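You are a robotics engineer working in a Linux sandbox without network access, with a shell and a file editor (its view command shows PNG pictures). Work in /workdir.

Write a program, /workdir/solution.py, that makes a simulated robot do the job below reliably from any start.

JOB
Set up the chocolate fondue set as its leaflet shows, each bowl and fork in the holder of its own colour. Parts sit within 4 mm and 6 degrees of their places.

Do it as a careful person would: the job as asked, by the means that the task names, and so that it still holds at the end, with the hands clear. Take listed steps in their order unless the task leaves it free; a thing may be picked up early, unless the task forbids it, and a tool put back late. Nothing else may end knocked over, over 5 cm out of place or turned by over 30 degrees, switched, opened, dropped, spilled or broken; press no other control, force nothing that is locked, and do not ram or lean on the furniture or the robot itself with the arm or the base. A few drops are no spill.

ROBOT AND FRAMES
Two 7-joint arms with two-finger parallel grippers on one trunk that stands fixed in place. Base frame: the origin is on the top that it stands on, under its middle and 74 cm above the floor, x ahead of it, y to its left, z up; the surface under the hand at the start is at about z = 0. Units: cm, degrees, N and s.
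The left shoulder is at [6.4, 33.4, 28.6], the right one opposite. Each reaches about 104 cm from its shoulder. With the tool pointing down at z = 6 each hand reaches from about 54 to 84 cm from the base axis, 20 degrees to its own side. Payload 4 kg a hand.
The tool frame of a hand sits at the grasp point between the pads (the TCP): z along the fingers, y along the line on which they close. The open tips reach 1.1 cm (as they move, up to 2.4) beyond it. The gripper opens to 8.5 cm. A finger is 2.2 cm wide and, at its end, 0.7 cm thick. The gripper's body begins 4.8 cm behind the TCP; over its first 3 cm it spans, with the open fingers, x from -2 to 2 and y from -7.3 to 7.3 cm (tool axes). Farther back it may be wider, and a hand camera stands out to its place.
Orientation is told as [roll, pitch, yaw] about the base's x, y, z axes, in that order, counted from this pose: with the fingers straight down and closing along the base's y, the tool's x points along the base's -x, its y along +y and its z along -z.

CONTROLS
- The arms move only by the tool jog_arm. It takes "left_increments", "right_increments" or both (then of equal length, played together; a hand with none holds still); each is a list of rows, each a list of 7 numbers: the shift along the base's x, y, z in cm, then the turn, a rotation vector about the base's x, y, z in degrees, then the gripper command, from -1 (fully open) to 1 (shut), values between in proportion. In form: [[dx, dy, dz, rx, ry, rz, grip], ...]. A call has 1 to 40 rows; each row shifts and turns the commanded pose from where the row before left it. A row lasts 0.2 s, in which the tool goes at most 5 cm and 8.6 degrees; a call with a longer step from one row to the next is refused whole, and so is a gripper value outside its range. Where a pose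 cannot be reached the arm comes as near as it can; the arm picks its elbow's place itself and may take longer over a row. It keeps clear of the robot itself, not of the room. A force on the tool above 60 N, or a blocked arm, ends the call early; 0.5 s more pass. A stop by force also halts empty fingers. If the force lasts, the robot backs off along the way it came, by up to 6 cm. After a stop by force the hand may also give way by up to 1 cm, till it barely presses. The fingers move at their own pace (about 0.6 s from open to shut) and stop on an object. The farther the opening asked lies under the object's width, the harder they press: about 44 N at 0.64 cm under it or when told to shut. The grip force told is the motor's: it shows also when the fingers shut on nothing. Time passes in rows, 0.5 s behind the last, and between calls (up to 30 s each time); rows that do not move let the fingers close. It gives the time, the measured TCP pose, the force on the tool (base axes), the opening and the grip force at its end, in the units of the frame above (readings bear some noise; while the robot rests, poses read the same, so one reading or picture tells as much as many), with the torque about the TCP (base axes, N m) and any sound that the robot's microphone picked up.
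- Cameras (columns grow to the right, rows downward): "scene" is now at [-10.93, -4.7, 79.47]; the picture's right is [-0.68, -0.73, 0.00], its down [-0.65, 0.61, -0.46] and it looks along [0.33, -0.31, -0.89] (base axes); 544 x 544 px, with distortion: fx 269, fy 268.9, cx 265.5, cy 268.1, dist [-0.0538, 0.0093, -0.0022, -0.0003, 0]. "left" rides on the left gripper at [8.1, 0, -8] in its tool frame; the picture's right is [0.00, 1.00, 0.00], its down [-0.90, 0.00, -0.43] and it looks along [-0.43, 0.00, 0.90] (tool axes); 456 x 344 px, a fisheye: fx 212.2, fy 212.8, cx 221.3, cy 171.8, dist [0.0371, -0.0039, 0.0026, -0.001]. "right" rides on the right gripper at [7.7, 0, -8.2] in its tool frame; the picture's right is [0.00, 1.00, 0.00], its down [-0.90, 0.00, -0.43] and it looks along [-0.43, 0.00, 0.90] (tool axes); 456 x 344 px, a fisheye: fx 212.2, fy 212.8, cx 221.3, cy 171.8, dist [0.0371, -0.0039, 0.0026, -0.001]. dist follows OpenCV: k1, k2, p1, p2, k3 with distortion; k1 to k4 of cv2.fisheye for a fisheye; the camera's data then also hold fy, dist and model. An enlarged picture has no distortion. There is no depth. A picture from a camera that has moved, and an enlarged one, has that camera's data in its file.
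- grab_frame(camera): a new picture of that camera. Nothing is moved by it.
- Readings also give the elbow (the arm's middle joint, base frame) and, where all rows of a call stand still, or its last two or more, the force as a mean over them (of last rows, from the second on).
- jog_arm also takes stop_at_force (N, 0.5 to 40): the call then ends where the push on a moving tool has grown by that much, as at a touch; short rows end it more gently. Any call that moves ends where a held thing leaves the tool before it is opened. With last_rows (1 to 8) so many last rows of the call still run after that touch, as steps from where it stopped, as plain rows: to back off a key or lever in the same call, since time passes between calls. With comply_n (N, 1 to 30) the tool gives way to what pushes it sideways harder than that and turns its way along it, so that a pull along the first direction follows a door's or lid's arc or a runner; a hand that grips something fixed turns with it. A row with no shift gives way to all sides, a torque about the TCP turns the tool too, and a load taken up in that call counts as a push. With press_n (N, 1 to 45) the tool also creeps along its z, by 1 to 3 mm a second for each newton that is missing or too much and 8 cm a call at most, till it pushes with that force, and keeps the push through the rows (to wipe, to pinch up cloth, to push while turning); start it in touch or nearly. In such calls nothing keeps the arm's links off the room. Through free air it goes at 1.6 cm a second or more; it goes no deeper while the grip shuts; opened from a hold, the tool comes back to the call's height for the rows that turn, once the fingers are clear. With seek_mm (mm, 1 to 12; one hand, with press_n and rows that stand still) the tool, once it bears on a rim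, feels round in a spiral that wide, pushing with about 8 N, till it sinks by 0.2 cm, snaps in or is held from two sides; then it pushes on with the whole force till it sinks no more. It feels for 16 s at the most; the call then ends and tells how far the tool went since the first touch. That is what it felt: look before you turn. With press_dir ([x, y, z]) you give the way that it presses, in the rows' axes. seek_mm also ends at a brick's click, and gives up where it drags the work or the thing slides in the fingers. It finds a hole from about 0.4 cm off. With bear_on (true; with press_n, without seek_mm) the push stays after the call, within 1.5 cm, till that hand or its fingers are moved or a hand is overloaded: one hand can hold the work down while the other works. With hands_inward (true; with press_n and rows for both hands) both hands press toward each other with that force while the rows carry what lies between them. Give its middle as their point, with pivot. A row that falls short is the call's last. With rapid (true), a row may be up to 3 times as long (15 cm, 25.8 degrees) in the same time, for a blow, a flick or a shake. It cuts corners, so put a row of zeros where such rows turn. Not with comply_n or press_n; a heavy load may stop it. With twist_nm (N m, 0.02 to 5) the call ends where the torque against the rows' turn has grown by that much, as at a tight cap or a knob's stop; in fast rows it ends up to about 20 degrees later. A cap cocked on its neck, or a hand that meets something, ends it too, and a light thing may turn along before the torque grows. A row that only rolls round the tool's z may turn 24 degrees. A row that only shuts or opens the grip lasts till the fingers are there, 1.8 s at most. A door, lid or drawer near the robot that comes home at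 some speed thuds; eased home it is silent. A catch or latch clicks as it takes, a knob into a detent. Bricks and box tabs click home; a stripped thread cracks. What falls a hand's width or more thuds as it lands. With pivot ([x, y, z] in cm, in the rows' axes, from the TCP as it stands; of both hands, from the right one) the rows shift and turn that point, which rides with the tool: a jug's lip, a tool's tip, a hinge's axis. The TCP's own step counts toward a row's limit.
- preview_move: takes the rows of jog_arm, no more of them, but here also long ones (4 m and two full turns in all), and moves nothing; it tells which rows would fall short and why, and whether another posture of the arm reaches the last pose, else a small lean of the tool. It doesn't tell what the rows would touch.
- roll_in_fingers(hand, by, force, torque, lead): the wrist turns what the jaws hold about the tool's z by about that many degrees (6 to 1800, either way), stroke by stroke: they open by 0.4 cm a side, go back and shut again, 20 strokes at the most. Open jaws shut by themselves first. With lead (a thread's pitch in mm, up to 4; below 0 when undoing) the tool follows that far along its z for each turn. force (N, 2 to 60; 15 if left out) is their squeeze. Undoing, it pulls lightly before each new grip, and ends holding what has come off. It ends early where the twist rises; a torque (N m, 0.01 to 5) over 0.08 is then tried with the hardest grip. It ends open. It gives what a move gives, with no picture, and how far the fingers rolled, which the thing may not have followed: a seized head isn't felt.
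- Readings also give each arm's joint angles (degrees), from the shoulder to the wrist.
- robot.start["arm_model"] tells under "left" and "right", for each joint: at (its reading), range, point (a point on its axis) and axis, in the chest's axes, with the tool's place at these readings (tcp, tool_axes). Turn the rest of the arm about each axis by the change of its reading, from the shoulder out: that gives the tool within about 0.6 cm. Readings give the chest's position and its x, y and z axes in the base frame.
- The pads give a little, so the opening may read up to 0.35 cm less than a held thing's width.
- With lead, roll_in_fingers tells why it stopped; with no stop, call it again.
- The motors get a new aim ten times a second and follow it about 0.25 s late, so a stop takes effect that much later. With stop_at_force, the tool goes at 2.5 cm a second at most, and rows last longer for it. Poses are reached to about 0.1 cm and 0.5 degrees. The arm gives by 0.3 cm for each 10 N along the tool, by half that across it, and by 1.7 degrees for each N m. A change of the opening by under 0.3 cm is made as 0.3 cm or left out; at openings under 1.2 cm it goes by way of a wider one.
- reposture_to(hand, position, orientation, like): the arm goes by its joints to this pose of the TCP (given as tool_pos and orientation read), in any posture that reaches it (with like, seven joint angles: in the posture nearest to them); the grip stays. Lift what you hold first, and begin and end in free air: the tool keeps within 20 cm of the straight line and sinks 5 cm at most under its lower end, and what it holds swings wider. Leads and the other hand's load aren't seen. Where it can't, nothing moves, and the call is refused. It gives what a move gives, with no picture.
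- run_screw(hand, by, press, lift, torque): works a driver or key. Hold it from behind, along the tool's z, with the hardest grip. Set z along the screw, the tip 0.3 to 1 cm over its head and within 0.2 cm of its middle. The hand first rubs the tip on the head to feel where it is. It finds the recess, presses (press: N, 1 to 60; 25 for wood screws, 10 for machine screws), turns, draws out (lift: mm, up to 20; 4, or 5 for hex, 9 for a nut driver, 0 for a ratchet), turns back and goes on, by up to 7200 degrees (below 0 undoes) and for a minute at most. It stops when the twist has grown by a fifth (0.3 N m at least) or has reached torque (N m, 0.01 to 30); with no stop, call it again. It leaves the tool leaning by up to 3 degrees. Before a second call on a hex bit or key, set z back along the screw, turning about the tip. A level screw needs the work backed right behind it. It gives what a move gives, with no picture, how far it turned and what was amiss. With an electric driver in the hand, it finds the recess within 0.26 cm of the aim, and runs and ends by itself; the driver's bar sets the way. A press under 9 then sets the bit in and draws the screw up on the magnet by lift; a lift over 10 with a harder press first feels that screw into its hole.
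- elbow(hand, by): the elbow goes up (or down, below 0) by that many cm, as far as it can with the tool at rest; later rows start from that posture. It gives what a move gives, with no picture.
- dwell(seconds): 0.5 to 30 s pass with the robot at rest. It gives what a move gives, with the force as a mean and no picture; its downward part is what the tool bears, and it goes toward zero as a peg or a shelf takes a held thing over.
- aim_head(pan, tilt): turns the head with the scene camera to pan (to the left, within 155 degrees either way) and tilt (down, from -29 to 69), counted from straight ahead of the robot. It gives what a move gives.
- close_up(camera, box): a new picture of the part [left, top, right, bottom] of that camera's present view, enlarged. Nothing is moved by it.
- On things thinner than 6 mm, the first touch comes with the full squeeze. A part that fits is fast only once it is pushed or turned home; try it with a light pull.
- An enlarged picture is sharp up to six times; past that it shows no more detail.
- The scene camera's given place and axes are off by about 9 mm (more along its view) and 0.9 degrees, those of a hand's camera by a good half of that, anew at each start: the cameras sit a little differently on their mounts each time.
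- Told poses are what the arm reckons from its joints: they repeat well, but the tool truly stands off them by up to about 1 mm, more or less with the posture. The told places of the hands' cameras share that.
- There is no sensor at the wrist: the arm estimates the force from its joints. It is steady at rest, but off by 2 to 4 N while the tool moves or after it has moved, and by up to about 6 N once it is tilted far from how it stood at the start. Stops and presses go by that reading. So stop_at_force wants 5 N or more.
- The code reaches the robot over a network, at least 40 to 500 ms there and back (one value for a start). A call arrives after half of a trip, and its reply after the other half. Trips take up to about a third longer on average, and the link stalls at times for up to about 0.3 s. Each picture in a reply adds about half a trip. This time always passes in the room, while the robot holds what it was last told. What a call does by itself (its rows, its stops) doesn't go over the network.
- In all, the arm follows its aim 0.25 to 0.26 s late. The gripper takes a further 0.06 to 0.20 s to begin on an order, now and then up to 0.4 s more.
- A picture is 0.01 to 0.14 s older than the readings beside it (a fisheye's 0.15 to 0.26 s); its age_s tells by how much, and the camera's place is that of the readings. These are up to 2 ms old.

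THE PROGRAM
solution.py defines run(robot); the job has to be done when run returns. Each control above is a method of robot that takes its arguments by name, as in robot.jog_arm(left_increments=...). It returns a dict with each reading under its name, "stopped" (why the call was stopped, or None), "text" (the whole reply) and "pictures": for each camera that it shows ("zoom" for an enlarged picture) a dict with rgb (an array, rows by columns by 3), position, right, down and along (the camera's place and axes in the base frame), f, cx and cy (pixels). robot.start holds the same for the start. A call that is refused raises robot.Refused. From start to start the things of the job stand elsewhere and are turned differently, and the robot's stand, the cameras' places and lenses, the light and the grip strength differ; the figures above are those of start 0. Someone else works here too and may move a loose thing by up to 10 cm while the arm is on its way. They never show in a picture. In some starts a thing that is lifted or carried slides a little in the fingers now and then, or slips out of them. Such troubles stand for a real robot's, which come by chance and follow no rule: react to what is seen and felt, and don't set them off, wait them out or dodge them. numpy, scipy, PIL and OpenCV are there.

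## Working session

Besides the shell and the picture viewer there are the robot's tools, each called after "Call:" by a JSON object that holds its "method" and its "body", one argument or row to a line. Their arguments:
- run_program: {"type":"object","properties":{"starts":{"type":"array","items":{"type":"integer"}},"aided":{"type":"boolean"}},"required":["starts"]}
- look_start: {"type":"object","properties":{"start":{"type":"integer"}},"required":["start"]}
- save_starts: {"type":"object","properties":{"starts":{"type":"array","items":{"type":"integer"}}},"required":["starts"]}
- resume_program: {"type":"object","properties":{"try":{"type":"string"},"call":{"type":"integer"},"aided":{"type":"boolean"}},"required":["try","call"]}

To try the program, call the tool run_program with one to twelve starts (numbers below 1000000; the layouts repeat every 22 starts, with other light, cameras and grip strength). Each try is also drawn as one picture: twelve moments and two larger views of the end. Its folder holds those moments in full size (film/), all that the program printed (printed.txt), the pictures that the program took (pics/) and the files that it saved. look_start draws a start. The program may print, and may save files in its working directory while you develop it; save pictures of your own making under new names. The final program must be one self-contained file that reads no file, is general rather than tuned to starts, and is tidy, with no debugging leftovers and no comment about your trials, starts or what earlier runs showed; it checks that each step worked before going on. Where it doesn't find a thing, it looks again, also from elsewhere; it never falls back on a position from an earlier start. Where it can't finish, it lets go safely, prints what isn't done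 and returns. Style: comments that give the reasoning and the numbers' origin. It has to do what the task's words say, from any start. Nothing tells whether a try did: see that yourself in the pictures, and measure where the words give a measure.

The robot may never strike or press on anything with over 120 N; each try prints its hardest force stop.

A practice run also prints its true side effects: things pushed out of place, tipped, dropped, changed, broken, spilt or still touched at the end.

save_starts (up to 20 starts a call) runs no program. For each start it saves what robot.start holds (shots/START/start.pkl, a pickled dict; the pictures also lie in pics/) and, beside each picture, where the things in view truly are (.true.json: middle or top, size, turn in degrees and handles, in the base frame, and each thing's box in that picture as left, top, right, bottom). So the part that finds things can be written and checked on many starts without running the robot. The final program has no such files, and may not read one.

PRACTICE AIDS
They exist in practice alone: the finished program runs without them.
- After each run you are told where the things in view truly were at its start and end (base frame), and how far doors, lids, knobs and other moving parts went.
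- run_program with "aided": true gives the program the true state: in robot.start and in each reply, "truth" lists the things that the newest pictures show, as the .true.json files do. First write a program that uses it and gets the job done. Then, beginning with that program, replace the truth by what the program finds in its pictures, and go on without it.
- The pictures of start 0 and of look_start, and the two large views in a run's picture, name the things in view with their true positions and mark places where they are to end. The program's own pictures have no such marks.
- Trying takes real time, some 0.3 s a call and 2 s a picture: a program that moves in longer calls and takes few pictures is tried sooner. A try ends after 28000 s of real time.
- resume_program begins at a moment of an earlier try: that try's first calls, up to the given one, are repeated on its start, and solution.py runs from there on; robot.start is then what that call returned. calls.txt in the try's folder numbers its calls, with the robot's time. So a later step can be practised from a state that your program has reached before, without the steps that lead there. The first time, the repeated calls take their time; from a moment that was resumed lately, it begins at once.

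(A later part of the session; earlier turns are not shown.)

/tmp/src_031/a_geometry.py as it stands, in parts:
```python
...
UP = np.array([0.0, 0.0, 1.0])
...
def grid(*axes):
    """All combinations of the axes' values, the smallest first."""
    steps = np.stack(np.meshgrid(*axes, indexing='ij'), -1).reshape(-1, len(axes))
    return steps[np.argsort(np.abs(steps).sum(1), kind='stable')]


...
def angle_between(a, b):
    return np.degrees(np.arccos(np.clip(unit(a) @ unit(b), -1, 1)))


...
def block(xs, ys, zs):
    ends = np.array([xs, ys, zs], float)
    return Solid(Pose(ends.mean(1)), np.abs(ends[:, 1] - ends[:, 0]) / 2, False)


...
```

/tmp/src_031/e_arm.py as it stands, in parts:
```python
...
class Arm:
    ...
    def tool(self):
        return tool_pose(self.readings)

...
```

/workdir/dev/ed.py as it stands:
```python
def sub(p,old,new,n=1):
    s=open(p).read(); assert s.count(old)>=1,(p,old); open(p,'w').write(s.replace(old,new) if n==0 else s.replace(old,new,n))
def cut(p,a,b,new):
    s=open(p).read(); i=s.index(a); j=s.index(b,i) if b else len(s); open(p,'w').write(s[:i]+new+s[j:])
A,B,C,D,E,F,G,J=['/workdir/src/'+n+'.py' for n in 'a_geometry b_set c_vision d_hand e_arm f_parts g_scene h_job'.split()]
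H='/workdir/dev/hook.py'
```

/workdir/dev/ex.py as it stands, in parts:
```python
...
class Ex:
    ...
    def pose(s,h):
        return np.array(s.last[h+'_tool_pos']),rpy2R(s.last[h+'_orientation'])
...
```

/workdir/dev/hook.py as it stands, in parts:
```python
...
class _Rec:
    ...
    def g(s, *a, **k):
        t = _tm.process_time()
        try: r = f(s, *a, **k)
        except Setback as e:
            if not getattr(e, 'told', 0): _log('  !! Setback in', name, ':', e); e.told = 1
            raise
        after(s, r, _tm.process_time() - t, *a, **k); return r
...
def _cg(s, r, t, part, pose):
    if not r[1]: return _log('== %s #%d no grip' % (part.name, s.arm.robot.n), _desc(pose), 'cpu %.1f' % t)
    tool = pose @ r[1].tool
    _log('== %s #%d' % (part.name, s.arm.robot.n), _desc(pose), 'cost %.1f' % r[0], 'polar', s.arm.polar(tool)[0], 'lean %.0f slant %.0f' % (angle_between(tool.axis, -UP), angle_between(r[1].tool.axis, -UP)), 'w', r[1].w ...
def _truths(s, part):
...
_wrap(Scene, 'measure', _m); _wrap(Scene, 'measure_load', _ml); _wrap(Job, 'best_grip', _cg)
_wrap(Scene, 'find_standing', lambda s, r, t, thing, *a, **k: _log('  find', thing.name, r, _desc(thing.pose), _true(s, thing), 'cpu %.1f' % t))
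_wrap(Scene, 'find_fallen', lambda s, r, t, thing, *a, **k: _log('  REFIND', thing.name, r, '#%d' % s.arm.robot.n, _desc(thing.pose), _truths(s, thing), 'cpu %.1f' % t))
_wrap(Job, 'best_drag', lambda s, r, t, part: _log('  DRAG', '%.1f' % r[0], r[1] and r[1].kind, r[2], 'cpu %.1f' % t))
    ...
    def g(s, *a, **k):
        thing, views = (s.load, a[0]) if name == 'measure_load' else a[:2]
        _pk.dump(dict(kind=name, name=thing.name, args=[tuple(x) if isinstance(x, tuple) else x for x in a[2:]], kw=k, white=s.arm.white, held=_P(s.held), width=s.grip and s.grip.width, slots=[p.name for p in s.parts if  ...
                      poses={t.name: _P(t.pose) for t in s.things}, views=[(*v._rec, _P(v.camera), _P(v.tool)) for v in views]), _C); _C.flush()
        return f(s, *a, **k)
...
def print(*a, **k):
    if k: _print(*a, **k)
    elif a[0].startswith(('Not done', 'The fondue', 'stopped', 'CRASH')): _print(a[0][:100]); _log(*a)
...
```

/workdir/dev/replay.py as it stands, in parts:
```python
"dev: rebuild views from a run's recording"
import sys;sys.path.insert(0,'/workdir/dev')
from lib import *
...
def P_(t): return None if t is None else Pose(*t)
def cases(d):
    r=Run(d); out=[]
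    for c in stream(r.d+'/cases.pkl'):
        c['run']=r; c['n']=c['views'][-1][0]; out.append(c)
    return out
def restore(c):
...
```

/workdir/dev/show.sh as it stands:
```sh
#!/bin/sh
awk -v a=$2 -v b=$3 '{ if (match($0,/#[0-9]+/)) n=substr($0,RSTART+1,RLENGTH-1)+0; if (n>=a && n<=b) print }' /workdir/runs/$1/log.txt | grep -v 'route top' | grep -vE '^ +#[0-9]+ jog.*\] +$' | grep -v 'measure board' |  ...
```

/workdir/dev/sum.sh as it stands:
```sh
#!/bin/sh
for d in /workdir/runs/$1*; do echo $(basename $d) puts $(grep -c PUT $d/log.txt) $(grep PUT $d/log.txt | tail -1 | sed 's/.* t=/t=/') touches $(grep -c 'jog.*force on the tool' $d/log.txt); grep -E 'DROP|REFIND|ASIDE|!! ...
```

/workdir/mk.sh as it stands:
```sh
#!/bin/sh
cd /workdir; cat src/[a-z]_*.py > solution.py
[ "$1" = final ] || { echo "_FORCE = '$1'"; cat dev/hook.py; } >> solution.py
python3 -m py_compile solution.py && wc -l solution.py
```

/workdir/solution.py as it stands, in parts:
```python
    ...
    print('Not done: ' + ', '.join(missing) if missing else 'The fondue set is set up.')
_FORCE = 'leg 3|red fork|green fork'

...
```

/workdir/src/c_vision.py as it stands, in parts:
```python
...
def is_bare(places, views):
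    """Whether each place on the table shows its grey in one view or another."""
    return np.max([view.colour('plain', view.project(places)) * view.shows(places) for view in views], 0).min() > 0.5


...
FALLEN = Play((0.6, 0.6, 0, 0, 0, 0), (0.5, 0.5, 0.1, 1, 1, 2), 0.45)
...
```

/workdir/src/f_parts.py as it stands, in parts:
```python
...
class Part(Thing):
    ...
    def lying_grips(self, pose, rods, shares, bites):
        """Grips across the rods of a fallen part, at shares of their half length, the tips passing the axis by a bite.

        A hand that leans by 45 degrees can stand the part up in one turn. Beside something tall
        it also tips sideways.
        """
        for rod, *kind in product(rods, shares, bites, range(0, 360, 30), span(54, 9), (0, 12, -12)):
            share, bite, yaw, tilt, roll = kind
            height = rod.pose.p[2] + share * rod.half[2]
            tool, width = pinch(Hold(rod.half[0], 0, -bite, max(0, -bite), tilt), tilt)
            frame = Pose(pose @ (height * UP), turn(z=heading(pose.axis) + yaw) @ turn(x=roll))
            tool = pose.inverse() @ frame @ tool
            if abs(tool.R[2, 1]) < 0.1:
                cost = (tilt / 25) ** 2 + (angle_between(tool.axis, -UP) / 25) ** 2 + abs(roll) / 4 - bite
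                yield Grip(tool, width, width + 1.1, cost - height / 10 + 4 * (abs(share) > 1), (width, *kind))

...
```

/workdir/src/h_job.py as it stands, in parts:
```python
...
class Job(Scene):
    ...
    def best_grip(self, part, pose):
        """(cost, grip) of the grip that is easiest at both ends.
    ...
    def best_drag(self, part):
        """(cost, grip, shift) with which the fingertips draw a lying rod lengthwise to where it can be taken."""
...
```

```bash
cd /workdir; cat > /tmp/room.py <<'EOF'
import sys;sys.path.insert(0,'/workdir/dev')
from replay import *
for d,name,after in (('031_start24','leg 3',143),('031_start24','green fork',600),('031_start27','red fork',0),('031_start24','red fork',400),('031_start24','red fork',520)):
    cs=cases(d)
    c=[c for c in cs if c['kind']=='find_standing' and c['name']=='rack'][0]
    _,_,V0=restore(c)
    c=[c for c in cs if c['kind']=='find_fallen' and c['name']==name and c['n']>after][0]
    j,part,V=restore(c)
    # pose from the following measure
    k=cs.index(c); m=[x for x in cs[k+1:] if x['kind']=='measure' and x['name']==name][:2][-1]
    part.pose=P_(m['poses'][name]); part.play=FALLEN
    left=j.unknown.pose.p[1]-j.unknown.half[1]; l0=left
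    while is_bare(grid(np.arange(8,45),[left+1],[0]),V0): left+=0.5
    j.unknown=block((8,50),(left,60),(0,14)); j.inner_table=block((5,43),(-78,left-2.5),(-1,20))
    t=time.time(); cost,g=j.best_grip(part,part.pose)
    print(d,name,c['n'],l0,left,part.pose.p,part.pose.axis,'cost %.1f'%cost,g and (g.width,'slant %.0f'%angle_between(g.tool.axis,-UP)),'%.1fs'%(time.time()-t))
    if not g: print('   drag',j.best_drag(part)[::2])
EOF
python3 /tmp/room.py; dev/show.sh 031_start24 480 545 200
```

```text
 cands 0.22 [ 18.28 -70.41 0.55] tilt 90.9; 0.22 [ 18.15 -70.41 0.54] tilt 90.8; 0.22 [ 18.15 -70.41 0.55] tilt 90.8; 0.22 [ 18.16 -70.41 0.52] tilt 90.7;
 measure red fork 0.62 [ 18.27 -70.41 0.54] tilt 90.8 vs truth [ 0.12 -0.01 -0.17] tilt 90 foot -0.2
 measure red fork 0.55 [ 18.21 -70.41 0.6 ] tilt 90.0 vs truth [ 0.06 -0.02 -0. ] tilt 90 foot -0.2
 REFIND red fork True #483 [ 18.21 -70.41 0.6 ] tilt 90.0 [([25.9, -70.3, 0.6], 90)]
== red fork #483 [ 18.21 -70.41 0.6 ] tilt 90.0 cost 11.0 polar [ 45.83 -54.4 2.87 -124.96] lean 18 slant 72 w 1.2 way [0. 0. 1.]
 measure red fork 0.71 [ 18.17 -70.38 0.6 ] tilt 90.0 vs truth [ 0.02 -0.07 -0. ] tilt 90 foot -0.2
 measure red fork 0.01 [ 18.17 -70.38 0.6 ] tilt 90.0 vs truth [-4.78 -3.07 -0. ] tilt 90 foot -0.2
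 !! Setback in take : it is not where it was
 cands 0.35 [ 22.98 -66.75 0.62] tilt 91.0; 0.34 [ 22.98 -66.75 0.6 ] tilt 90.9; 0.34 [ 22.98 -66.75 0.61] tilt 91.0; 0.34 [ 22.98 -66.75 0.55] tilt 90.7;
 cands 0.25 [ 22.98 -66.78 0.62] tilt 90.4; 0.25 [ 22.98 -66.78 0.62] tilt 90.4; 0.25 [ 22.98 -66.78 0.62] tilt 90.4; 0.25 [ 22.98 -66.78 0.62] tilt 90.5;
 measure red fork 0.68 [ 22.98 -66.78 0.61] tilt 90.4 vs truth [ 0.03 -0.04 -0.04] tilt 90 foot -0.2
 measure red fork 0.68 [ 22.99 -66.78 0.6 ] tilt 90.0 vs truth [ 0.04 -0.04 -0. ] tilt 90 foot -0.2
 REFIND red fork True #510 [ 22.99 -66.78 0.6 ] tilt 90.0 [([30.7, -66.9, 0.6], 90)]
== red fork #510 [ 22.99 -66.78 0.6 ] tilt 90.0 cost 61.2 polar [ 43.09 -52.09 2.78 50.89] lean 9 slant 81 w 0.4 way [0. 0. 1.]
 measure red fork 0.74 [ 22.99 -66.76 0.6 ] tilt 90.0 vs truth [ 0.04 -0.01 -0. ] tilt 90 foot -0.2
 #515 jog 15 rows t=1076 [ 32.56 -66.98 2.58] F [-1.5, 0.2, 0.5] w 1.51  STOP 15
 measure red fork 0.79 [ 23.01 -66.76 0.6 ] tilt 90.0 vs truth [ 0.06 -0.02 -0. ] tilt 90 foot -0.2
 measure red fork 0.73 [ 23. -66.76 0.6 ] tilt 90.0 vs truth [ 0.05 -0.01 -0. ] tilt 90 foot -0.2
 !! Setback in take : the fingers did not close on it
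 cands 0.31 [ 22.98 -66.64 0.66] tilt 91.1; 0.31 [ 22.98 -66.64 0.7 ] tilt 91.3; 0.31 [ 22.98 -66.64 0.69] tilt 91.3; 0.31 [ 22.98 -66.64 0.7 ] tilt 91.3;
 cands 0.24 [ 22.98 -66.64 0.62] tilt 90.4; 0.24 [ 22.97 -66.64 0.61] tilt 90.3; 0.24 [ 22.98 -66.64 0.64] tilt 90.5; 0.24 [ 22.97 -66.64 0.62] tilt 90.4;
 measure red fork 0.64 [ 22.98 -66.64 0.62] tilt 90.4 vs truth [ 0.02 0.06 -0.03] tilt 90 foot -0.2
 measure red fork 0.65 [ 22.99 -66.65 0.6 ] tilt 90.0 vs truth [ 0.03 0.06 -0. ] tilt 90 foot -0.2
 REFIND red fork True #538 [ 22.99 -66.65 0.6 ] tilt 90.0 [([30.7, -66.9, 0.6], 90)]
== red fork #538 no grip [ 22.99 -66.65 0.6 ] tilt 90.0
== red fork #538 [ 25.99 -66.72 0.6 ] tilt 90.0 cost 18.4 polar [ 49.16 -43.98 2.65 -137.49] lean 0 slant 90 w 1.2 way [0. 0. 1.]
== red fork #538 [ 28.99 -66.8 0.6 ] tilt 90.0 cost 14.4 polar [ 50.51 -42.59 2.65 -138.88] lean 0 slant 90 w 1.2 way [0. 0. 1.]
== red fork #538 no grip [ 19.99 -66.57 0.6 ] tilt 90.0
== red fork #538 no grip [ 16.99 -66.49 0.6 ] tilt 90.0
== red fork #538 [ 13.99 -66.41 0.6 ] tilt 90.0 cost 58.9 polar [ 35.06 -72.83 2.64 -108.64] lean 0 slant 90 w 0.4 way [0. 0. 1.]
 DRAG 21.9 (np.float64(1.2), 0.8, -0.42, 180, np.int64(0), -12) [ 6. -0.15 0. ]
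 measure red fork 0.71 [ 22.98 -66.6 0.6 ] tilt 90.0 vs truth [ 0.03 0.09 -0. ] tilt 90 foot -0.2
 #544 jog 16 rows t=1142 [ 36.35 -67.41 3.23] F [-1.0, 0.3, 1.9] w 0.84  STOP 16Traceback (most recent call last):
  File "/tmp/room.py", line 10, in <module>
    k=cs.index(c); m=[x for x in cs[k+1:] if x['kind']=='measure' and x['name']==name][:2][-1]
ValueError: The truth value of an array with more than one element is ambiguous. Use a.any() or a.all()
```

```bash
cd /workdir; sed -i 's/k=cs.index(c);/k=[i for i,x in enumerate(cs) if x is c][0];/' /tmp/room.py; python3 /tmp/room.py; grep -n "#51[0-9] jog" runs/031_start24/log.txt | cut -c1-170; grep -n "def fingertip" -B3 -A8 src/d_hand.py
```

```text
031_start24 leg 3 155 -13.905969939222842 -7.405969939222842 [ 27.44 -14.11   0.57] [-0.65 -0.76  0.  ] cost inf None 0.4s
   drag (np.float64(68.26707141390042), array([ 1.95,  2.28, -0.  ]))
031_start24 green fork 615 -13.905969939222842 -7.405969939222842 [ 19.36 -22.96   1.3 ] [ 0.81  0.58 -0.07] cost 57.0 (np.float64(0.4), 'slant 58') 0.8s
031_start27 red fork 414 9.59432163484685 12.59432163484685 [24.99  6.54  0.6 ] [ 1.   -0.02  0.  ] cost 14.4 (np.float64(1.2), 'slant 72') 1.0s
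031_start24 red fork 410 -13.905969939222842 -7.405969939222842 [ 18.26 -70.24   0.6 ] [ 1.   -0.01  0.  ] cost 11.2 (np.float64(1.2), 'slant 72') 0.8s
031_start24 red fork 532 -13.905969939222842 -7.405969939222842 [ 22.98 -66.64   0.6 ] [ 1.   -0.03  0.  ] cost inf None 1.3s
   drag (np.float64(52.10261556138954), array([ 3.  , -0.08,  0.  ]))
579:    #511 jog 5 rows t=1069 [ 32.54 -66.97   9.79] F [-0.1, -1.7, -0.1] w 1.51 q [-57  36 -15 100  19  52  31] 
581:    #514 jog 1 rows t=1072 [ 32.56 -66.92   9.79] F [0.3, -1.4, -0.7] w 1.51 q [-57  37 -15 100  19  53  31] 
582:    #515 jog 15 rows t=1076 [ 32.56 -66.98   2.58] F [-1.5, 0.2, 0.5] w 1.51 q [-56  44 -13 102  23  43  27] stopped in row 15 (right hand): the force on the tool cha
583:    #516 jog 1 rows t=1076 [ 32.56 -66.93   2.7 ] F [-1.0, 0.4, -0.4] w 1.51 q [-56  44 -13 102  23  43  27] 
586:    #519 jog 1 rows t=1080 [ 32.54 -66.94   2.7 ] F [-0.9, 0.6, -0.4] w 1.15 q [-56  44 -13 102  23  43  27] 
5-UPPER_ARM, FOREARM, HAND_LENGTH = 42.1, 31.4, 31.0    # from the arm model: joint to joint to TCP
6-
7-
8:def fingertip(opening):
9-    """How far the tips reach past the TCP: they swing on links of 5.75 cm, from 1.1 to 2.45."""
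10-    return np.sqrt(5.75 ** 2 - (opening / 2 - 0.55) ** 2) - 3.3
11-
12-
13-def finger_solids(opening):
14-    """Pad, backing and links of both fingers, in the tool's frame."""
15-    h, tip = opening / 2, fingertip(opening)
16-    knuckle_y, knuckle_z = (np.interp(opening, (0, 2.1, 5.5, 8.5), v)
```

```bash
cd /workdir; cat > /tmp/e2.py <<'EOF'
import sys; sys.path.insert(0,'dev')
from ed import *
sub(F,'''            if abs(tool.R[2, 1]) < 0.1:
''','''            # At the upper end of a fork's shaft, the pads would close on the handle instead.
            if abs(tool.R[2, 1]) < 0.1 and (rod is rods[0] or share < 1):
''')
EOF
python3 /tmp/e2.py; ./mk.sh 'leg 3|red fork|green fork'; python3 /tmp/room.py
```

```text
1902 solution.py
031_start24 leg 3 155 -13.905969939222842 -7.405969939222842 [ 27.44 -14.11   0.57] [-0.65 -0.76  0.  ] cost inf None 0.4s
   drag (np.float64(68.26707141390042), array([ 1.95,  2.28, -0.  ]))
031_start24 green fork 615 -13.905969939222842 -7.405969939222842 [ 19.36 -22.96   1.3 ] [ 0.81  0.58 -0.07] cost 57.0 (np.float64(0.4), 'slant 58') 0.8s
031_start27 red fork 414 9.59432163484685 12.59432163484685 [24.99  6.54  0.6 ] [ 1.   -0.02  0.  ] cost 14.4 (np.float64(1.2), 'slant 72') 1.0s
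031_start24 red fork 410 -13.905969939222842 -7.405969939222842 [ 18.26 -70.24   0.6 ] [ 1.   -0.01  0.  ] cost 11.2 (np.float64(1.2), 'slant 72') 0.9s
031_start24 red fork 532 -13.905969939222842 -7.405969939222842 [ 22.98 -66.64   0.6 ] [ 1.   -0.03  0.  ] cost inf None 1.2s
   drag (np.float64(52.10261556138954), array([ 3.  , -0.08,  0.  ]))
```

Call:
{"method": "run_program", "body": {
  "starts": [24,27,56,57,58,59],
  "aided": true
}}

```text
start 24: the program ran to its end; ended at 1411 s after 681 calls; force stops 0; side effects: fondue leg2 on the floor; picture: runs/032_start24/film.png
truly, at the start (base frame, cm): fondue board middle [28.6, -51.5, 3.8], turned 90.0 degrees; burner cup middle [33.6, -73.0, 1.1], turned 91.0 degrees; tea light middle [12.9, -62.8, 0.8], turned -6.0 degrees; stand leg middle [19.6, -31.0, 4.6], turned 90.0 degrees; stand leg middle [19.6, -26.0, 4.6], turned 90.0 degrees; stand leg middle [19.6, -21.0, 4.6], turned 90.0 degrees; pot ring middle [22.7, -81.2, 0.9], turned 90.0 degrees; fondue pot middle [8.4, -74.7, 3.3], turned -2.0 degrees; fondue pot lid middle [38.1, -84.6, 1.8], turned 56.0 degrees; green dip bowl middle [40.4, -25.9, 1.6], turned 114.0 degrees; green fondue fork middle [14.9, -28.3, 8.5], turned 90.0 degrees; yellow dip bowl middle [31.6, -23.2, 1.6], turned -61.0 degrees; yellow fondue fork middle [14.9, -23.7, 8.5], turned 90.0 degrees; red dip bowl middle [7.8, -43.1, 1.6], turned -146.0 degrees; red fondue fork middle [14.9, -19.1, 8.5], turned 90.0 degrees; blue dip bowl middle [27.1, -32.7, 1.6], turned -129.0 degrees
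truly, at the end (base frame, cm): fondue board middle [28.6, -51.5, 3.8], turned 90.0 degrees; burner cup middle [28.7, -51.5, 2.7], turned 81.0 degrees; tea light middle [28.7, -51.5, 3.8], turned 65.0 degrees; stand leg middle [31.3, -47.1, 5.4], turned 59.0 degrees; stand leg middle [23.5, -51.5, 5.4], turned 39.0 degrees; stand leg middle [140.2, -120.9, -73.4], turned -61.0 degrees; pot ring middle [22.7, -81.2, 0.9], turned 90.0 degrees; fondue pot middle [8.4, -74.7, 3.3], turned -2.0 degrees; fondue pot lid middle [38.1, -84.6, 1.8], turned 56.0 degrees; green dip bowl middle [36.2, -42.1, 3.2], turned 82.0 degrees; green fondue fork middle [30.3, -40.6, 9.3], turned -46.0 degrees; yellow dip bowl middle [21.2, -42.0, 3.2], turned -89.0 degrees; yellow fondue fork middle [26.9, -40.6, 9.4], turned 19.0 degrees; red dip bowl middle [36.2, -61.1, 3.2], turned -86.0 degrees; blue dip bowl middle [21.1, -60.9, 3.2], turned 157.0 degrees; fork stand middle [17.0, -26.0, 2.9], turned 90.0 degrees
Not done: leg 3, pot ring, pot, lid

start 27: the program ran to its end; ended at 1102 s after 581 calls; force stops 0; side effects: none; picture: runs/032_start27/film.png
truly, at the start (base frame, cm): fondue board middle [25.0, -31.5, 3.8], turned 90.0 degrees; burner cup middle [32.3, -50.2, 1.1], turned 88.0 degrees; tea light middle [23.5, -48.8, 0.8], turned 117.0 degrees; stand leg middle [17.0, -7.8, 4.6], turned 85.0 degrees; stand leg middle [17.5, -2.8, 4.6], turned 85.0 degrees; stand leg middle [17.9, 2.2, 4.6], turned 85.0 degrees; pot ring middle [20.9, -61.4, 0.9], turned 90.0 degrees; fondue pot middle [7.1, -55.1, 3.3], turned -3.0 degrees; fondue pot lid middle [39.4, -65.3, 1.8], turned 169.0 degrees; green dip bowl middle [6.7, -23.6, 1.6],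 turned 107.0 degrees; green fondue fork middle [12.5, -4.6, 8.5], turned 85.0 degrees; yellow dip bowl middle [41.0, -24.4, 1.6], turned -18.0 degrees; yellow fondue fork middle [13.0, 0.0, 8.5], turned 85.0 degrees; red dip bowl middle [33.2, -9.3, 1.6], turned -83.0 degrees; red fondue fork middle [13.4, 4.5, 8.5], turned 85.0 degrees; blue dip bowl middle [29.4, 1.5, 1.6], turned -136.0 degrees
truly, at the end (base frame, cm): fondue board middle [25.0, -31.5, 3.8], turned 90.0 degrees; burner cup middle [25.0, -31.4, 2.7], turned 128.0 degrees; tea light middle [25.0, -31.4, 3.8], turned 176.0 degrees; stand leg middle [27.6, -26.9, 5.4], turned 99.0 degrees; stand leg middle [19.8, -31.5, 5.4], turned 99.0 degrees; stand leg middle [27.6, -36.0, 5.4], turned 126.0 degrees; pot ring middle [24.9, -31.5, 8.8], turned -150.0 degrees; fondue pot middle [27.4, -31.4, 12.4], turned 90.0 degrees; fondue pot lid middle [24.9, -31.4, 16.9], turned -135.0 degrees; green dip bowl middle [32.5, -22.0, 3.2], turned 73.0 degrees; green fondue fork middle [26.9, -20.0, 9.4], turned 178.0 degrees; yellow dip bowl middle [17.5, -21.9, 3.2], turned 4.0 degrees; yellow fondue fork middle [22.8, -20.1, 9.4], turned 50.0 degrees; red dip bowl middle [32.6, -41.0, 3.2], turned -138.0 degrees; red fondue fork middle [27.3, -42.6, 9.3], turned -82.0 degrees; blue dip bowl middle [17.5, -41.1, 3.2], turned 166.0 degrees
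The fondue set is set up.

start 56: the program ran to its end; ended at 1164 s after 608 calls; force stops 0; side effects: none; picture: runs/032_start56/film.png
truly, at the start (base frame, cm): fondue board middle [25.0, -41.5, 3.8], turned 90.0 degrees; burner cup middle [41.8, -50.3, 1.1], turned -45.0 degrees; tea light middle [21.2, -59.7, 0.8], turned 91.0 degrees; stand leg middle [19.4, -22.0, 4.6], turned 90.0 degrees; stand leg middle [19.4, -17.0, 4.6], turned 90.0 degrees; stand leg middle [19.4, -12.0, 4.6], turned 90.0 degrees; pot ring middle [22.6, -70.6, 0.9], turned 87.0 degrees; fondue pot middle [6.8, -60.9, 3.3], turned -177.0 degrees; fondue pot lid middle [39.0, -75.3, 1.8], turned 140.0 degrees; green dip bowl middle [42.0, -33.0, 1.6], turned 37.0 degrees; green fondue fork middle [14.6, -19.3, 8.5], turned 90.0 degrees; yellow dip bowl middle [38.1, -4.5, 1.6], turned -63.0 degrees; yellow fondue fork middle [14.6, -14.7, 8.5], turned 90.0 degrees; red dip bowl middle [39.0, -18.9, 1.6], turned 55.0 degrees; red fondue fork middle [14.6, -10.1, 8.5], turned 90.0 degrees; blue dip bowl middle [4.2, -16.0, 1.6], turned 67.0 degrees
truly, at the end (base frame, cm): fondue board middle [25.0, -41.5, 3.8], turned 90.0 degrees; burner cup middle [25.0, -41.5, 2.7], turned -76.0 degrees; tea light middle [25.0, -41.5, 3.8], turned 77.0 degrees; stand leg middle [27.6, -37.0, 5.4], turned 70.0 degrees; stand leg middle [19.8, -41.5, 5.4], turned 61.0 degrees; stand leg middle [27.6, -46.0, 5.4], turned -115.0 degrees; pot ring middle [25.1, -41.5, 8.8], turned 90.0 degrees; fondue pot middle [27.6, -41.6, 12.4], turned 91.0 degrees; fondue pot lid middle [25.0, -41.5, 16.9], turned 162.0 degrees; green dip bowl middle [32.6, -32.1, 3.2], turned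 38.0 degrees; green fondue fork middle [27.0, -30.7, 9.3], turned 21.0 degrees; yellow dip bowl middle [17.6, -32.0, 3.2], turned -8.0 degrees; yellow fondue fork middle [23.3, -30.6, 9.4], turned 42.0 degrees; red dip bowl middle [32.6, -51.0, 3.2], turned 3.0 degrees; red fondue fork middle [27.3, -52.5, 9.3], turned -54.0 degrees; blue dip bowl middle [17.5, -51.1, 3.2], turned -158.0 degrees
The fondue set is set up.

start 57: the program ran to its end; ended at 1190 s after 611 calls; force stops 0; side effects: none; picture: runs/032_start57/film.png
truly, at the start (base frame, cm): fondue board middle [25.5, -40.8, 3.8], turned 93.0 degrees; burner cup middle [7.5, -52.3, 1.1], turned 149.0 degrees; tea light middle [41.7, -56.4, 0.8], turned -130.0 degrees; stand leg middle [19.6, -21.0, 4.6], turned 90.0 degrees; stand leg middle [19.6, -16.0, 4.6], turned 90.0 degrees; stand leg middle [19.6, -11.0, 4.6], turned 90.0 degrees; pot ring middle [22.7, -71.2, 0.9], turned 90.0 degrees; fondue pot middle [8.6, -66.0, 3.3], turned -17.0 degrees; fondue pot lid middle [37.3, -69.0, 1.8], turned -91.0 degrees; green dip bowl middle [42.2, -39.6, 1.6], turned 78.0 degrees; green fondue fork middle [14.9, -18.3, 8.5], turned 90.0 degrees; yellow dip bowl middle [41.8, -30.8, 1.6], turned 6.0 degrees; yellow fondue fork middle [14.9, -13.7, 8.5], turned 90.0 degrees; red dip bowl middle [35.8, -7.9, 1.6], turned 54.0 degrees; red fondue fork middle [14.9, -9.1, 8.5], turned 90.0 degrees; blue dip bowl middle [6.9, -17.5, 1.6], turned -163.0 degrees
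truly, at the end (base frame, cm): fondue board middle [25.6, -40.8, 3.8], turned 93.0 degrees; burner cup middle [25.6, -40.7, 2.7], turned -100.0 degrees; tea light middle [25.6, -40.7, 3.8], turned -121.0 degrees; stand leg middle [27.9, -36.1, 5.4], turned 74.0 degrees; stand leg middle [20.3, -41.1, 5.4], turned 63.0 degrees; stand leg middle [28.4, -45.2, 5.4], turned 36.0 degrees; pot ring middle [25.6, -40.7, 8.8], turned 93.0 degrees; fondue pot middle [28.0, -40.6, 12.4], turned 94.0 degrees; fondue pot lid middle [25.5, -40.7, 16.9], turned -59.0 degrees; green dip bowl middle [32.5, -30.8, 3.2], turned 100.0 degrees; green fondue fork middle [27.1, -29.2, 9.3], turned -41.0 degrees; yellow dip bowl middle [17.6, -31.7, 3.2], turned 22.0 degrees; yellow fondue fork middle [23.3, -30.0, 9.3], turned 46.0 degrees; red dip bowl middle [33.6, -49.9, 3.2], turned -12.0 degrees; red fondue fork middle [27.7, -51.9, 9.3], turned -82.0 degrees; blue dip bowl middle [18.5, -50.7, 3.2], turned -88.0 degrees
The fondue set is set up.

start 58: the program ran to its end; ended at 884 s after 508 calls; force stops 0; side effects: none; picture: runs/032_start58/film.png
truly, at the start (base frame, cm): fondue board middle [23.5, -46.3, 3.8], turned 90.0 degrees; burner cup middle [5.8, -45.5, 1.1], turned -90.0 degrees; tea light middle [41.2, -52.2, 0.8], turned -155.0 degrees; stand leg middle [21.4, -24.9, 4.6], turned 71.0 degrees; stand leg middle [23.1, -20.2, 4.6], turned 71.0 degrees; stand leg middle [24.7, -15.5, 4.6], turned 71.0 degrees; pot ring middle [28.6, -69.4, 0.9], turned 90.0 degrees; fondue pot middle [8.2, -71.0, 3.3], turned 5.0 degrees; fondue pot lid middle [34.7, -85.0, 1.8], turned -10.0 degrees; green dip bowl middle [37.0, -27.9, 1.6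], turned 172.0 degrees; green fondue fork middle [17.8, -20.8, 8.5], turned 71.0 degrees; yellow dip bowl middle [43.7, -44.8, 1.6], turned 79.0 degrees; yellow fondue fork middle [19.4, -16.5, 8.5], turned 71.0 degrees; red dip bowl middle [-2.5, -19.3, 1.6], turned -82.0 degrees; red fondue fork middle [20.9, -12.1, 8.5], turned 71.0 degrees; blue dip bowl middle [37.0, -15.7, 1.6], turned 38.0 degrees
truly, at the end (base frame, cm): fondue board middle [23.5, -46.3, 3.8], turned 90.0 degrees; burner cup middle [23.5, -46.4, 2.7], turned -55.0 degrees; tea light middle [23.5, -46.3, 3.8], turned -138.0 degrees; stand leg middle [26.1, -41.8, 5.4], turned 59.0 degrees; stand leg middle [18.3, -46.4, 5.4], turned 29.0 degrees; stand leg middle [26.2, -50.8, 5.4], turned 66.0 degrees; pot ring middle [23.5, -46.4, 8.8], turned 91.0 degrees; fondue pot middle [26.1, -46.3, 12.4], turned 90.0 degrees; fondue pot lid middle [23.7, -46.3, 16.9], turned 11.0 degrees; green dip bowl middle [31.1, -36.8, 3.2], turned 169.0 degrees; green fondue fork middle [25.1, -35.4, 9.4], turned -42.0 degrees; yellow dip bowl middle [15.9, -36.8, 3.2], turned 106.0 degrees; yellow fondue fork middle [21.7, -35.5, 9.3], turned 8.0 degrees; red dip bowl middle [31.2, -55.7, 3.2], turned 120.0 degrees; red fondue fork middle [25.7, -57.2, 9.3], turned -19.0 degrees; blue dip bowl middle [16.1, -55.9, 3.2], turned -55.0 degrees
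The fondue set is set up.

start 59: the program ran to its end; ended at 1627 s after 805 calls; force stops 0; side effects: none; picture: runs/032_start59/film.png
truly, at the start (base frame, cm): fondue board middle [29.8, -42.1, 3.8], turned 171.0 degrees; burner cup middle [27.7, -59.7, 1.1], turned 96.0 degrees; tea light middle [40.7, -61.2, 0.8], turned -136.0 degrees; stand leg middle [14.0, -21.0, 4.6], turned 96.0 degrees; stand leg middle [13.5, -16.1, 4.6], turned 96.0 degrees; stand leg middle [13.0, -11.1, 4.6], turned 96.0 degrees; pot ring middle [22.7, -71.2, 0.9], turned 90.0 degrees; fondue pot middle [7.9, -66.6, 3.3], turned 0.0 degrees; fondue pot lid middle [38.2, -73.0, 1.8], turned -67.0 degrees; green dip bowl middle [39.6, -8.1, 1.6], turned -17.0 degrees; green fondue fork middle [9.0, -18.8, 8.5], turned 96.0 degrees; yellow dip bowl middle [29.6, -7.6, 1.6], turned 115.0 degrees; yellow fondue fork middle [8.5, -14.3, 8.5], turned 96.0 degrees; red dip bowl middle [41.3, -23.8, 1.6], turned 106.0 degrees; red fondue fork middle [8.1, -9.7, 8.5], turned 96.0 degrees; blue dip bowl middle [21.5, -3.2, 1.6], turned 89.0 degrees
truly, at the end (base frame, cm): fondue board middle [29.8, -42.1, 3.8], turned 171.0 degrees; burner cup middle [29.8, -42.1, 2.7], turned 112.0 degrees; tea light middle [29.8, -42.1, 3.8], turned -88.0 degrees; stand leg middle [25.7, -38.8, 5.4], turned 68.0 degrees; pot ring middle [29.8, -42.1, 8.8], turned 171.0 degrees; fondue pot middle [30.2, -39.8, 12.4], turned 171.0 degrees; fondue pot lid middle [29.9, -42.2, 16.9], turned -35.0 degrees; green dip bowl middle [21.6, -33.2, 3.2], turned 13.0 degrees; green fondue fork middle [19.3, -38.2, 9.3], turned 105.0 degrees; yellow dip bowl middle [19.2, -48.0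, 3.2], turned 5.0 degrees; yellow fondue fork middle [18.4, -42.0, 9.4], turned -28.0 degrees; red dip bowl middle [40.4, -36.2, 3.2], turned 141.0 degrees; red fondue fork middle [40.8, -42.1, 9.3], turned 116.0 degrees; blue dip bowl middle [38.0, -51.0, 3.2], turned 58.0 degrees; blue fondue fork middle [27.1, -25.6, 0.6], turned -125.0 degrees; fork stand middle [10.9, -16.3, 2.9], turned 96.0 degrees
Not done: blue fork
```

```bash
cd /workdir; for s in 24 27 56 57 58 59; do dev/sum.sh 032_start$s 150 | grep -v "Setback in travel : FORCED"; done
```

```text
032_start24 puts 12 t=1410 touches 16
   [tea light #46]  !! Setback in take : it is not where it was
   [leg 3 #133]  DROP
   [leg 3 #133]  REFIND leg 3 False #163 None [([31.3, -47.1, 5.4], 0), ([23.5, -51.5, 5.4], 0), ([140.2, -120.9, -73.4], 90)] cpu 8.3
   [leg 3 #133]  REFIND leg 3 False #192 None [([31.3, -47.1, 5.4], 0), ([23.5, -51.5, 5.4], 0), ([140.2, -120.9, -73.4], 90)] cpu 43.1
   [leg 3 #133]  REFIND leg 3 False #223 None [([31.3, -47.1, 5.4], 0), ([23.5, -51.5, 5.4], 0), ([140.2, -120.9, -73.4], 90)] cpu 48.6
   [leg 3 #133]  !! Setback in look_for : the leg 3 was not found
   [leg 3 #133]  REFIND leg 3 False #256 None [([31.3, -47.1, 5.4], 0), ([23.5, -51.5, 5.4], 0), ([140.2, -120.9, -73.4], 90)] cpu 19.5
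   [leg 3 #133]  REFIND leg 3 True #281 [ 3.96 -91.52 0.6 ] tilt 90.0 [([31.3, -47.1, 5.4], 0), ([23.5, -51.5, 5.4], 0), ([140.2, -120.9, -73.4], 90)] cpu 21.7
   [leg 3 #281]  !! Setback in take : it is not where it was
   [leg 3 #281]  REFIND leg 3 False #303 None [([31.3, -47.1, 5.4], 0), ([23.5, -51.5, 5.4], 0), ([140.2, -120.9, -73.4], 90)] cpu 10.2
   [leg 3 #281]  REFIND leg 3 False #319 None [([31.3, -47.1, 5.4], 0), ([23.5, -51.5, 5.4], 0), ([140.2, -120.9, -73.4], 90)] cpu 10.8
   [leg 3 #281]  REFIND leg 3 False #342 None [([31.3, -47.1, 5.4], 0), ([23.5, -51.5, 5.4], 0), ([140.2, -120.9, -73.4], 90)] cpu 31.7
   [leg 3 #281]  !! Setback in look_for : the leg 3 was not found
   [leg 3 #281]  !! GONE leg 3
   [red fork #454]  DROP
   [red fork #454]  REFIND red fork True #484 [ 33.72 -22.67 0.6 ] tilt 90.0 [([39.9, -27.3, 0.6], 90)] cpu 5.5
   [red fork #484]  !! Setback in hover : it cannot be set in as it is held
   [red fork #484]  ASIDE -90 10.8 [ 38.65 -13.46 0.88] tilt 90.0 cpu 1.2
   [red fork #484]  REFIND red fork True #517 [ 38.64 -13.27 0.6 ] tilt 90.0 [([40.0, -20.9, 0.6], 90)] cpu 4.8
   [green fork #566]  DROP
   [green fork #566]  REFIND green fork True #595 [ 56.21 -46.33 0.6 ] tilt 90.0 [([48.4, -46.8, 0.6], 90)] cpu 4.4
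   [green fork #595]  !! Setback in hover : it cannot be set in as it is held
   [green fork #595]  ASIDE 90 10.4 [ 41.75 -73.09 1.03] tilt 90.0 cpu 1.1
   [green fork #595]  REFIND green fork True #629 [ 41.9 -73.04 0.37] tilt 90.5 [([34.1, -73.0, 0.6], 90)] cpu 5.2
   [green fork #629]  !! Setback in take : there is no room to take it
   [green fork #629]  REFIND green fork True #656 [ 44.58 -72.34 0.6 ] tilt 90.0 [([36.8, -72.3, 0.6], 90)] cpu 5.0
032_start27 puts 16 t=1101 touches 16
   [leg 3 #128]  DROP
   [leg 3 #128]  REFIND leg 3 True #157 [ 28.27 -10.33 0.6 ] tilt 90.0 [([27.6, -26.9, 5.4], 0), ([19.8, -31.4, 5.4], 0), ([26.6, -13.7, 0.6], 90)] cpu 13.3
   [leg 3 #157]  !! Setback in hover : it cannot be set in as it is held
   [leg 3 #157]  ASIDE -90 9.0 [38.12 9.8 0.91] tilt 90.0 cpu 1.4
   [leg 3 #157]  REFIND leg 3 True #191 [41.81 3.53 0.6 ] tilt 90.0 [([27.6, -26.9, 5.4], 0), ([19.8, -31.4, 5.4], 0), ([39.9, 6.7, 0.6], 90)] cpu 12.5
   [red fork #386]  DROP
   [red fork #386]  REFIND red fork True #417 [23.73 2.22 0.6 ] tilt 90.0 [([28.1, -4.2, 0.6], 90)] cpu 5.7
   [green fork #467]  DROP
   [green fork #467]  REFIND green fork True #496 [14.22 -5.57 1.2 ] tilt 93.0 [([22.0, -5.5, 0.9], 93)] cpu 4.6
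   [green fork #496]  !! Setback in hover : it cannot be set in as it is held
   [green fork #496]  ASIDE -90 9.4 [34.65 4.19 0.9 ] tilt 90.0 cpu 1.4
   [green fork #496]  REFIND green fork True #529 [34.57 4.24 0.6 ] tilt 90.0 [([35.9, -3.4, 0.6], 90)] cpu 5.0
   [green fork #529]  !! Setback in take : it is not where it was
   [green fork #529]  REFIND green fork True #556 [40.98 3.37 0.6 ] tilt 90.0 [([41.9, -4.3, 0.6], 90)] cpu 5.3
032_start56 puts 16 t=1163 touches 21
   [tea light #46]  !! Setback in take : it is not where it was
   [leg 3 #133]  DROP
   [leg 3 #133]  REFIND leg 3 True #163 [ 22.01 -13.21 0.65] tilt 90.0 [([27.6, -37.0, 5.4], 0), ([19.8, -41.5, 5.4], 0), ([25.5, -14.6, 0.6], 90)] cpu 13.3
   [leg 3 #163]  !! Setback in hover : it cannot be set in as it is held
   [leg 3 #163]  ASIDE -90 10.7 [ 39.35 -65.27 0.92] tilt 90.0 cpu 1.4
   [leg 3 #163]  REFIND leg 3 True #198 [ 38.67 -65.22 0.6 ] tilt 90.0 [([27.6, -37.0, 5.4], 0), ([19.8, -41.5, 5.4], 0), ([39.3, -61.5, 0.6], 90)] cpu 12.0
   [red fork #404]  DROP
   [red fork #404]  REFIND red fork True #434 [ 20.77 -10.51 1. ] tilt 91.6 [([23.2, -17.9, 0.8], 92)] cpu 5.7
   [red fork #434]  !! Setback in hover : it cannot be set in as it is held
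   [red fork #434]  ASIDE 90 8.8 [ 39.75 -75.58 0.74] tilt 90.0 cpu 1.8
   [red fork #434]  REFIND red fork True #472 [ 39.93 -75.51 0.6 ] tilt 90.0 [([32.2, -75.5, 0.6], 90)] cpu 5.7
   [green fork #520]  DROP
   [green fork #520]  REFIND green fork True #549 [ 22.41 -24.33 0.6 ] tilt 90.0 [([29.4, -21.0, 0.6], 90)] cpu 4.6
   [green fork #549]  !! Setback in hover : it cannot be set in as it is held
   [green fork #549]  ASIDE -90 9.6 [38.65 -3.94 0.89] tilt 90.0 cpu 1.4
   [green fork #549]  REFIND green fork True #582 [38.42 -3.87 0.6 ] tilt 90.0 [([39.9, -11.4, 0.6], 90)] cpu 5.7
032_start57 puts 16 t=1189 touches 18
   [leg 3 #113]  DROP
   [leg 3 #113]  REFIND leg 3 True #143 [ 27.14 -17.24 0.6 ] tilt 90.0 [([27.9, -36.1, 5.4], 0), ([20.3, -41.1, 5.4], 0), ([30.6, -18.7, 0.6], 90)] cpu 12.1
   [leg 3 #143]  !! Setback in hover : it cannot be set in as it is held
   [leg 3 #143]  ASIDE -90 11.1 [ 38.12 -61.07 0.91] tilt 90.0 cpu 1.1
   [leg 3 #143]  REFIND leg 3 True #176 [ 41.98 -54.61 0.6 ] tilt 90.0 [([27.9, -36.1, 5.4], 0), ([20.3, -41.1, 5.4], 0), ([40.2, -57.8, 0.6], 90)] cpu 15.0
   [red fork #390]  DROP
   [red fork #390]  REFIND red fork True #421 [ 33.25 -12.77 0.6 ] tilt 90.0 [([39.2, -17.7, 0.6], 90)] cpu 5.9
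   [red fork #421]  !! Setback in hover : it cannot be set in as it is held
   [red fork #421]  ASIDE -90 9.7 [38.65 -4.19 0.92] tilt 90.0 cpu 1.4
   [red fork #421]  REFIND red fork True #455 [38.67 -4.1 0.6 ] tilt 90.0 [([40.1, -11.7, 0.6], 90)] cpu 5.1
   [red fork #455]  SEAT red fork False [ 0.67 -0.01 1.3 0. ]
   [red fork #455]  !! Setback in put : it does not sit right
   [red fork #455]  REFIND red fork True #499 [ 28.12 -51.76 1.63] tilt 3.9 [([27.7, -51.9, 9.3], 4)] cpu 4.4
   [green fork #523]  DROP
   [green fork #523]  REFIND green fork True #552 [ 21.45 -18.36 0.6 ] tilt 90.0 [([28.1, -22.3, 0.8], 91)] cpu 4.8
   [green fork #552]  !! Setback in hover : it cannot be set in as it is held
   [green fork #552]  ASIDE -90 9.8 [38.65 -4.19 0.87] tilt 90.0 cpu 1.6
   [green fork #552]  REFIND green fork True #585 [38.78 -4.13 0.6 ] tilt 90.0 [([40.2, -11.7, 0.6], 90)] cpu 5.4
032_start58 puts 16 t=883 touches 13
   [leg 3 #117]  DROP
   [leg 3 #117]  REFIND leg 3 True #147 [ 33.51 -16.25 0.69] tilt 90.2 [([26.1, -41.8, 5.4], 0), ([18.4, -46.4, 5.4], 0), ([34.1, -19.9, 0.6], 90)] cpu 19.2
   [pot ring #172]  !! Setback in take : the fingers met something
   [red fork #377]  DROP
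   [red fork #377]  REFIND red fork True #407 [ 38.81 -26.43 0.6 ] tilt 90.0 [([39.4, -34.2, 0.6], 90)] cpu 5.2
   [green fork #455]  DROP
   [green fork #455]  REFIND green fork True #484 [ 25.44 -34.92 6.58] tilt 23.3 [([24.1, -37.6, 13.6], 23)] cpu 5.1
   [green fork #455]  SEAT green fork False [ 2.15 4.99 23.39 0. ]
032_start59 puts 15 t=1626 touches 33
   [tea light #46]  !! Setback in take : it is not where it was
   [leg 3 #136]  DROP
   [leg 3 #136]  REFIND leg 3 True #166 [ 28.99 -13.96 0.6 ] tilt 90.0 [([25.7, -38.8, 5.4], 0), ([29.0, -47.2, 5.4], 0), ([25.2, -13.7, 0.6], 90)] cpu 10.4
   [leg 3 #166]  !! Setback in hover : it cannot be set in as it is held
   [leg 3 #166]  ASIDE -90 11.2 [ 38.12 -63.75 0.91] tilt 90.0 cpu 1.1
   [leg 3 #166]  REFIND leg 3 True #200 [ 37.88 -63.78 0.6 ] tilt 90.0 [([25.7, -38.8, 5.4], 0), ([29.0, -47.2, 5.4], 0), ([39.8, -60.5, 0.6], 90)] cpu 13.3
   [blue fork #376]  DROP
   [blue fork #376]  !! Setback in travel : stopped in row 15 (right hand): the held thing left the tool; the commanded pose is now the measured one
   [blue fork #376]  REFIND blue fork True #406 [ 20.83 -21.02 0.6 ] tilt 90.0 [] cpu 5.4
   [blue fork #406]  !! Setback in take : the fingers met something
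   [blue fork #406]  REFIND blue fork True #431 [ 20.84 -21.04 0.6 ] tilt 90.0 [] cpu 5.9
   [blue fork #431]  !! Setback in take : the fingers met something
   [blue fork #431]  REFIND blue fork True #457 [ 20.84 -21.04 0.6 ] tilt 90.0 [] cpu 5.4
   [blue fork #457]  !! Setback in take : the fingers met something
   [blue fork #457]  REFIND blue fork True #483 [ 20.84 -21.03 0.6 ] tilt 90.0 [] cpu 5.4
   [blue fork #483]  !! Setback in take : the fingers met something
   [blue fork #483]  REFIND blue fork True #509 [ 20.84 -21.03 0.6 ] tilt 90.0 [] cpu 5.1
   [blue fork #509]  !! Setback in take : the fingers met something
   [blue fork #509]  REFIND blue fork True #535 [ 20.83 -21.03 0.6 ] tilt 90.0 [] cpu 5.0
   [blue fork #535]  !! Setback in take : the fingers met something
   [blue fork #535]  REFIND blue fork True #562 [ 20.8 -21.02 0.6 ] tilt 90.0 [] cpu 5.5
   [blue fork #562]  !! Setback in take : the fingers met something
   [blue fork #562]  REFIND blue fork True #588 [ 20.83 -21.05 0.6 ] tilt 90.0 [] cpu 5.4
   [blue fork #588]  !! Setback in take : the fingers met something
   [blue fork #588]  !! GAVE UP blue fork t=1201
   [red fork #599]  DROP
   [red fork #599]  REFIND red fork True #628 [16.22 -8.04 0.6 ] tilt 90.0 [([22.4, -3.5, 0.6], 90)] cpu 4.4
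   [red fork #628]  !! Setback in hover : it cannot be set in as it is held
   [red fork #628]  ASIDE -90 10.1 [38.65 -4.87 0.73] tilt 90.0 cpu 1.5
   [red fork #628]  REFIND red fork True #664 [38.57 -4.8 0.6 ] tilt 90.0 [([40.0, -12.4, 0.6], 90)] cpu 5.4
   [green fork #713]  DROP
   [green fork #713]  REFIND green fork True #743 [ 9.74 -21.11 1.39] tilt 93.2 [([16.8, -24.2, 1.0], 93)] cpu 5.3
   [green fork #743]  !! Setback in hover : it cannot be set in as it is held
   [green fork #743]  ASIDE -90 9.8 [ 41.28 -69.85 0.84] tilt 90.0 cpu 1.6
   [green fork #743]  REFIND green fork True #779 [ 41.42 -69.98 0.6 ] tilt 90.0 [([34.2, -72.6, 0.6], 90)] cpu 5.7
```

```bash
cd /workdir; awk '/#40[0-9] |#41[0-9] |#42[0-9] |#43[0-9] /{f=1} /#44[0-9] /{f=0} f' runs/032_start59/log.txt | grep -v "route top\|cands" | cut -c1-250 | sed -n 5,60p; ls runs/032_start59/dbg | awk -F_ '$1>400 && $1<440'
```

```text
  REFIND blue fork True #406 [ 20.83 -21.02   0.6 ] tilt 90.0 [] cpu 5.4
== blue fork #406 [ 20.83 -21.02   0.6 ] tilt 90.0 cost 51.0 polar [ 21.64  22.28   2.82 -58.13] lean 36 slant 54 w 0.4 way [0.57 0.09 0.82] cpu 1.2
    #407 jog 20 rows t=785 [ 29.7  -24.1    8.74] F [-2.1, 0.6, 1.9] w 1.43 q [  6  37  13 118 -28  62  -8] 
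  measure blue fork 0.79 [ 20.9  -21.04   0.6 ] tilt 90.0 
    #410 jog 1 rows t=788 [ 29.78 -24.17   8.77] F [-2.1, 1.0, 1.5] w 1.43 q [  6  37  13 118 -28  62  -8] 
    #411 jog 15 rows t=792 [ 26.58 -24.62   4.18] F [-1.8, 0.1, 0.7] w 1.43 q [  4  42  11 125 -31  51  -2] stopped in row 13 (right hand): the force on the tool changed by as mu
    #412 jog 4 rows t=793 [ 26.33 -24.68   3.97] F [0.8, 2.7, 0.0] w 1.43 q [  4  43  10 125 -32  51  -1] stopped in row 3 (right hand): the force on the tool changed by as muc
  !! Setback in take : the fingers met something
    #413 jog 1 rows t=794 [ 26.27 -24.74   3.96] F [-0.2, 1.5, 1.7] w 2.45 q [  3  42  10 126 -32  50  -1] 
    #414 jog 6 rows t=796 [ 29.72 -24.3    8.7 ] F [0.4, 0.2, 1.1] w 2.45 q [  5  37  12 119 -28  61  -8] 
    #415 jog 7 rows t=798 [ 29.68 -24.36  20.03] F [-0.5, -1.3, -0.6] w 2.45 q [  7  23  14 113 -23  78 -17] 
    #416 jog 1 rows t=800 [ 29.67 -24.36  20.01] F [-0.6, -1.2, 0.4] w 8.53 q [  7  23  14 113 -23  78 -17] 
    #417 jog 9 rows t=802 [ 31.99 -30.27  24.43] F [-1.9, -0.9, -1.6] w 8.53 q [ 18  -3  12 122   0  60 -65] 
    #420 jog 13 rows t=808 [ 32.95 -28.    24.43] F [-1.7, 0.1, -1.0] w 8.53 q [ 21   0  11 120  -1  61   1] 
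    #423 jog 13 rows t=813 [ 31.15 -26.19  24.41] F [1.0, -0.3, -0.7] w 8.53 q [ 23  -2   8 121   0  62  66] 
    #426 jog 22 rows t=824 [ 30.01 -27.58  14.51] F [0.4, -2.1, 1.5] w 8.53 q [ 21   7  10 136  -3  37 -58] 
    #429 jog 23 rows t=831 [ 30.36 -29.15  14.51] F [-1.5, -0.7, 0.9] w 8.53 q [ 20   8  13 135  -3  39  66] 
  measure blue fork 0.72 [ 20.8  -21.06   1.06] tilt 92.5 
  measure blue fork 0.63 [ 20.84 -21.04   0.6 ] tilt 90.0 
  REFIND blue fork True #431 [ 20.84 -21.04   0.6 ] tilt 90.0 [] cpu 5.9
== blue fork #431 [ 20.84 -21.04   0.6 ] tilt 90.0 cost 51.4 polar [ 21.64  22.22   2.82 -58.04] lean 36 slant 54 w 0.4 way [0.57 0.09 0.82] cpu 1.2
    #432 jog 20 rows t=841 [ 29.54 -24.24   8.74] F [-1.4, 0.0, 1.5] w 1.53 q [ 14  38  25 119 -34  65   0] 
  measure blue fork 0.79 [ 20.89 -21.08   0.6 ] tilt 90.0 
    #436 jog 1 rows t=846 [ 29.6  -24.26   8.72] F [-0.2, 1.4, 1.2] w 1.53 q [  7  37  15 119 -29  62  -6] 
    #437 jog 15 rows t=850 [ 25.97 -24.71   3.44] F [0.3, 2.4, 2.5] w 1.53 q [  5  43  12 126 -33  49   1] stopped in row 15 (right hand): the force on the tool changed by as mu
    #438 jog 3 rows t=851 [ 26.05 -24.77   3.52] F [0.6, 4.6, 1.8] w 1.53 q [  5  43  12 126 -33  50   1] stopped in row 2 (right hand): the force on the tool changed by as muc
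  !! Setback in take : the fingers met something
    #439 jog 1 rows t=852 [ 26.07 -24.77   3.5 ] F [-0.3, 0.9, -0.2] w 2.52 q [  6  43  12 126 -33  50   1] 
406_bluefork_m.png
409_bluefork_m.png
431_bluefork_m.png
435_bluefork_m.png
```

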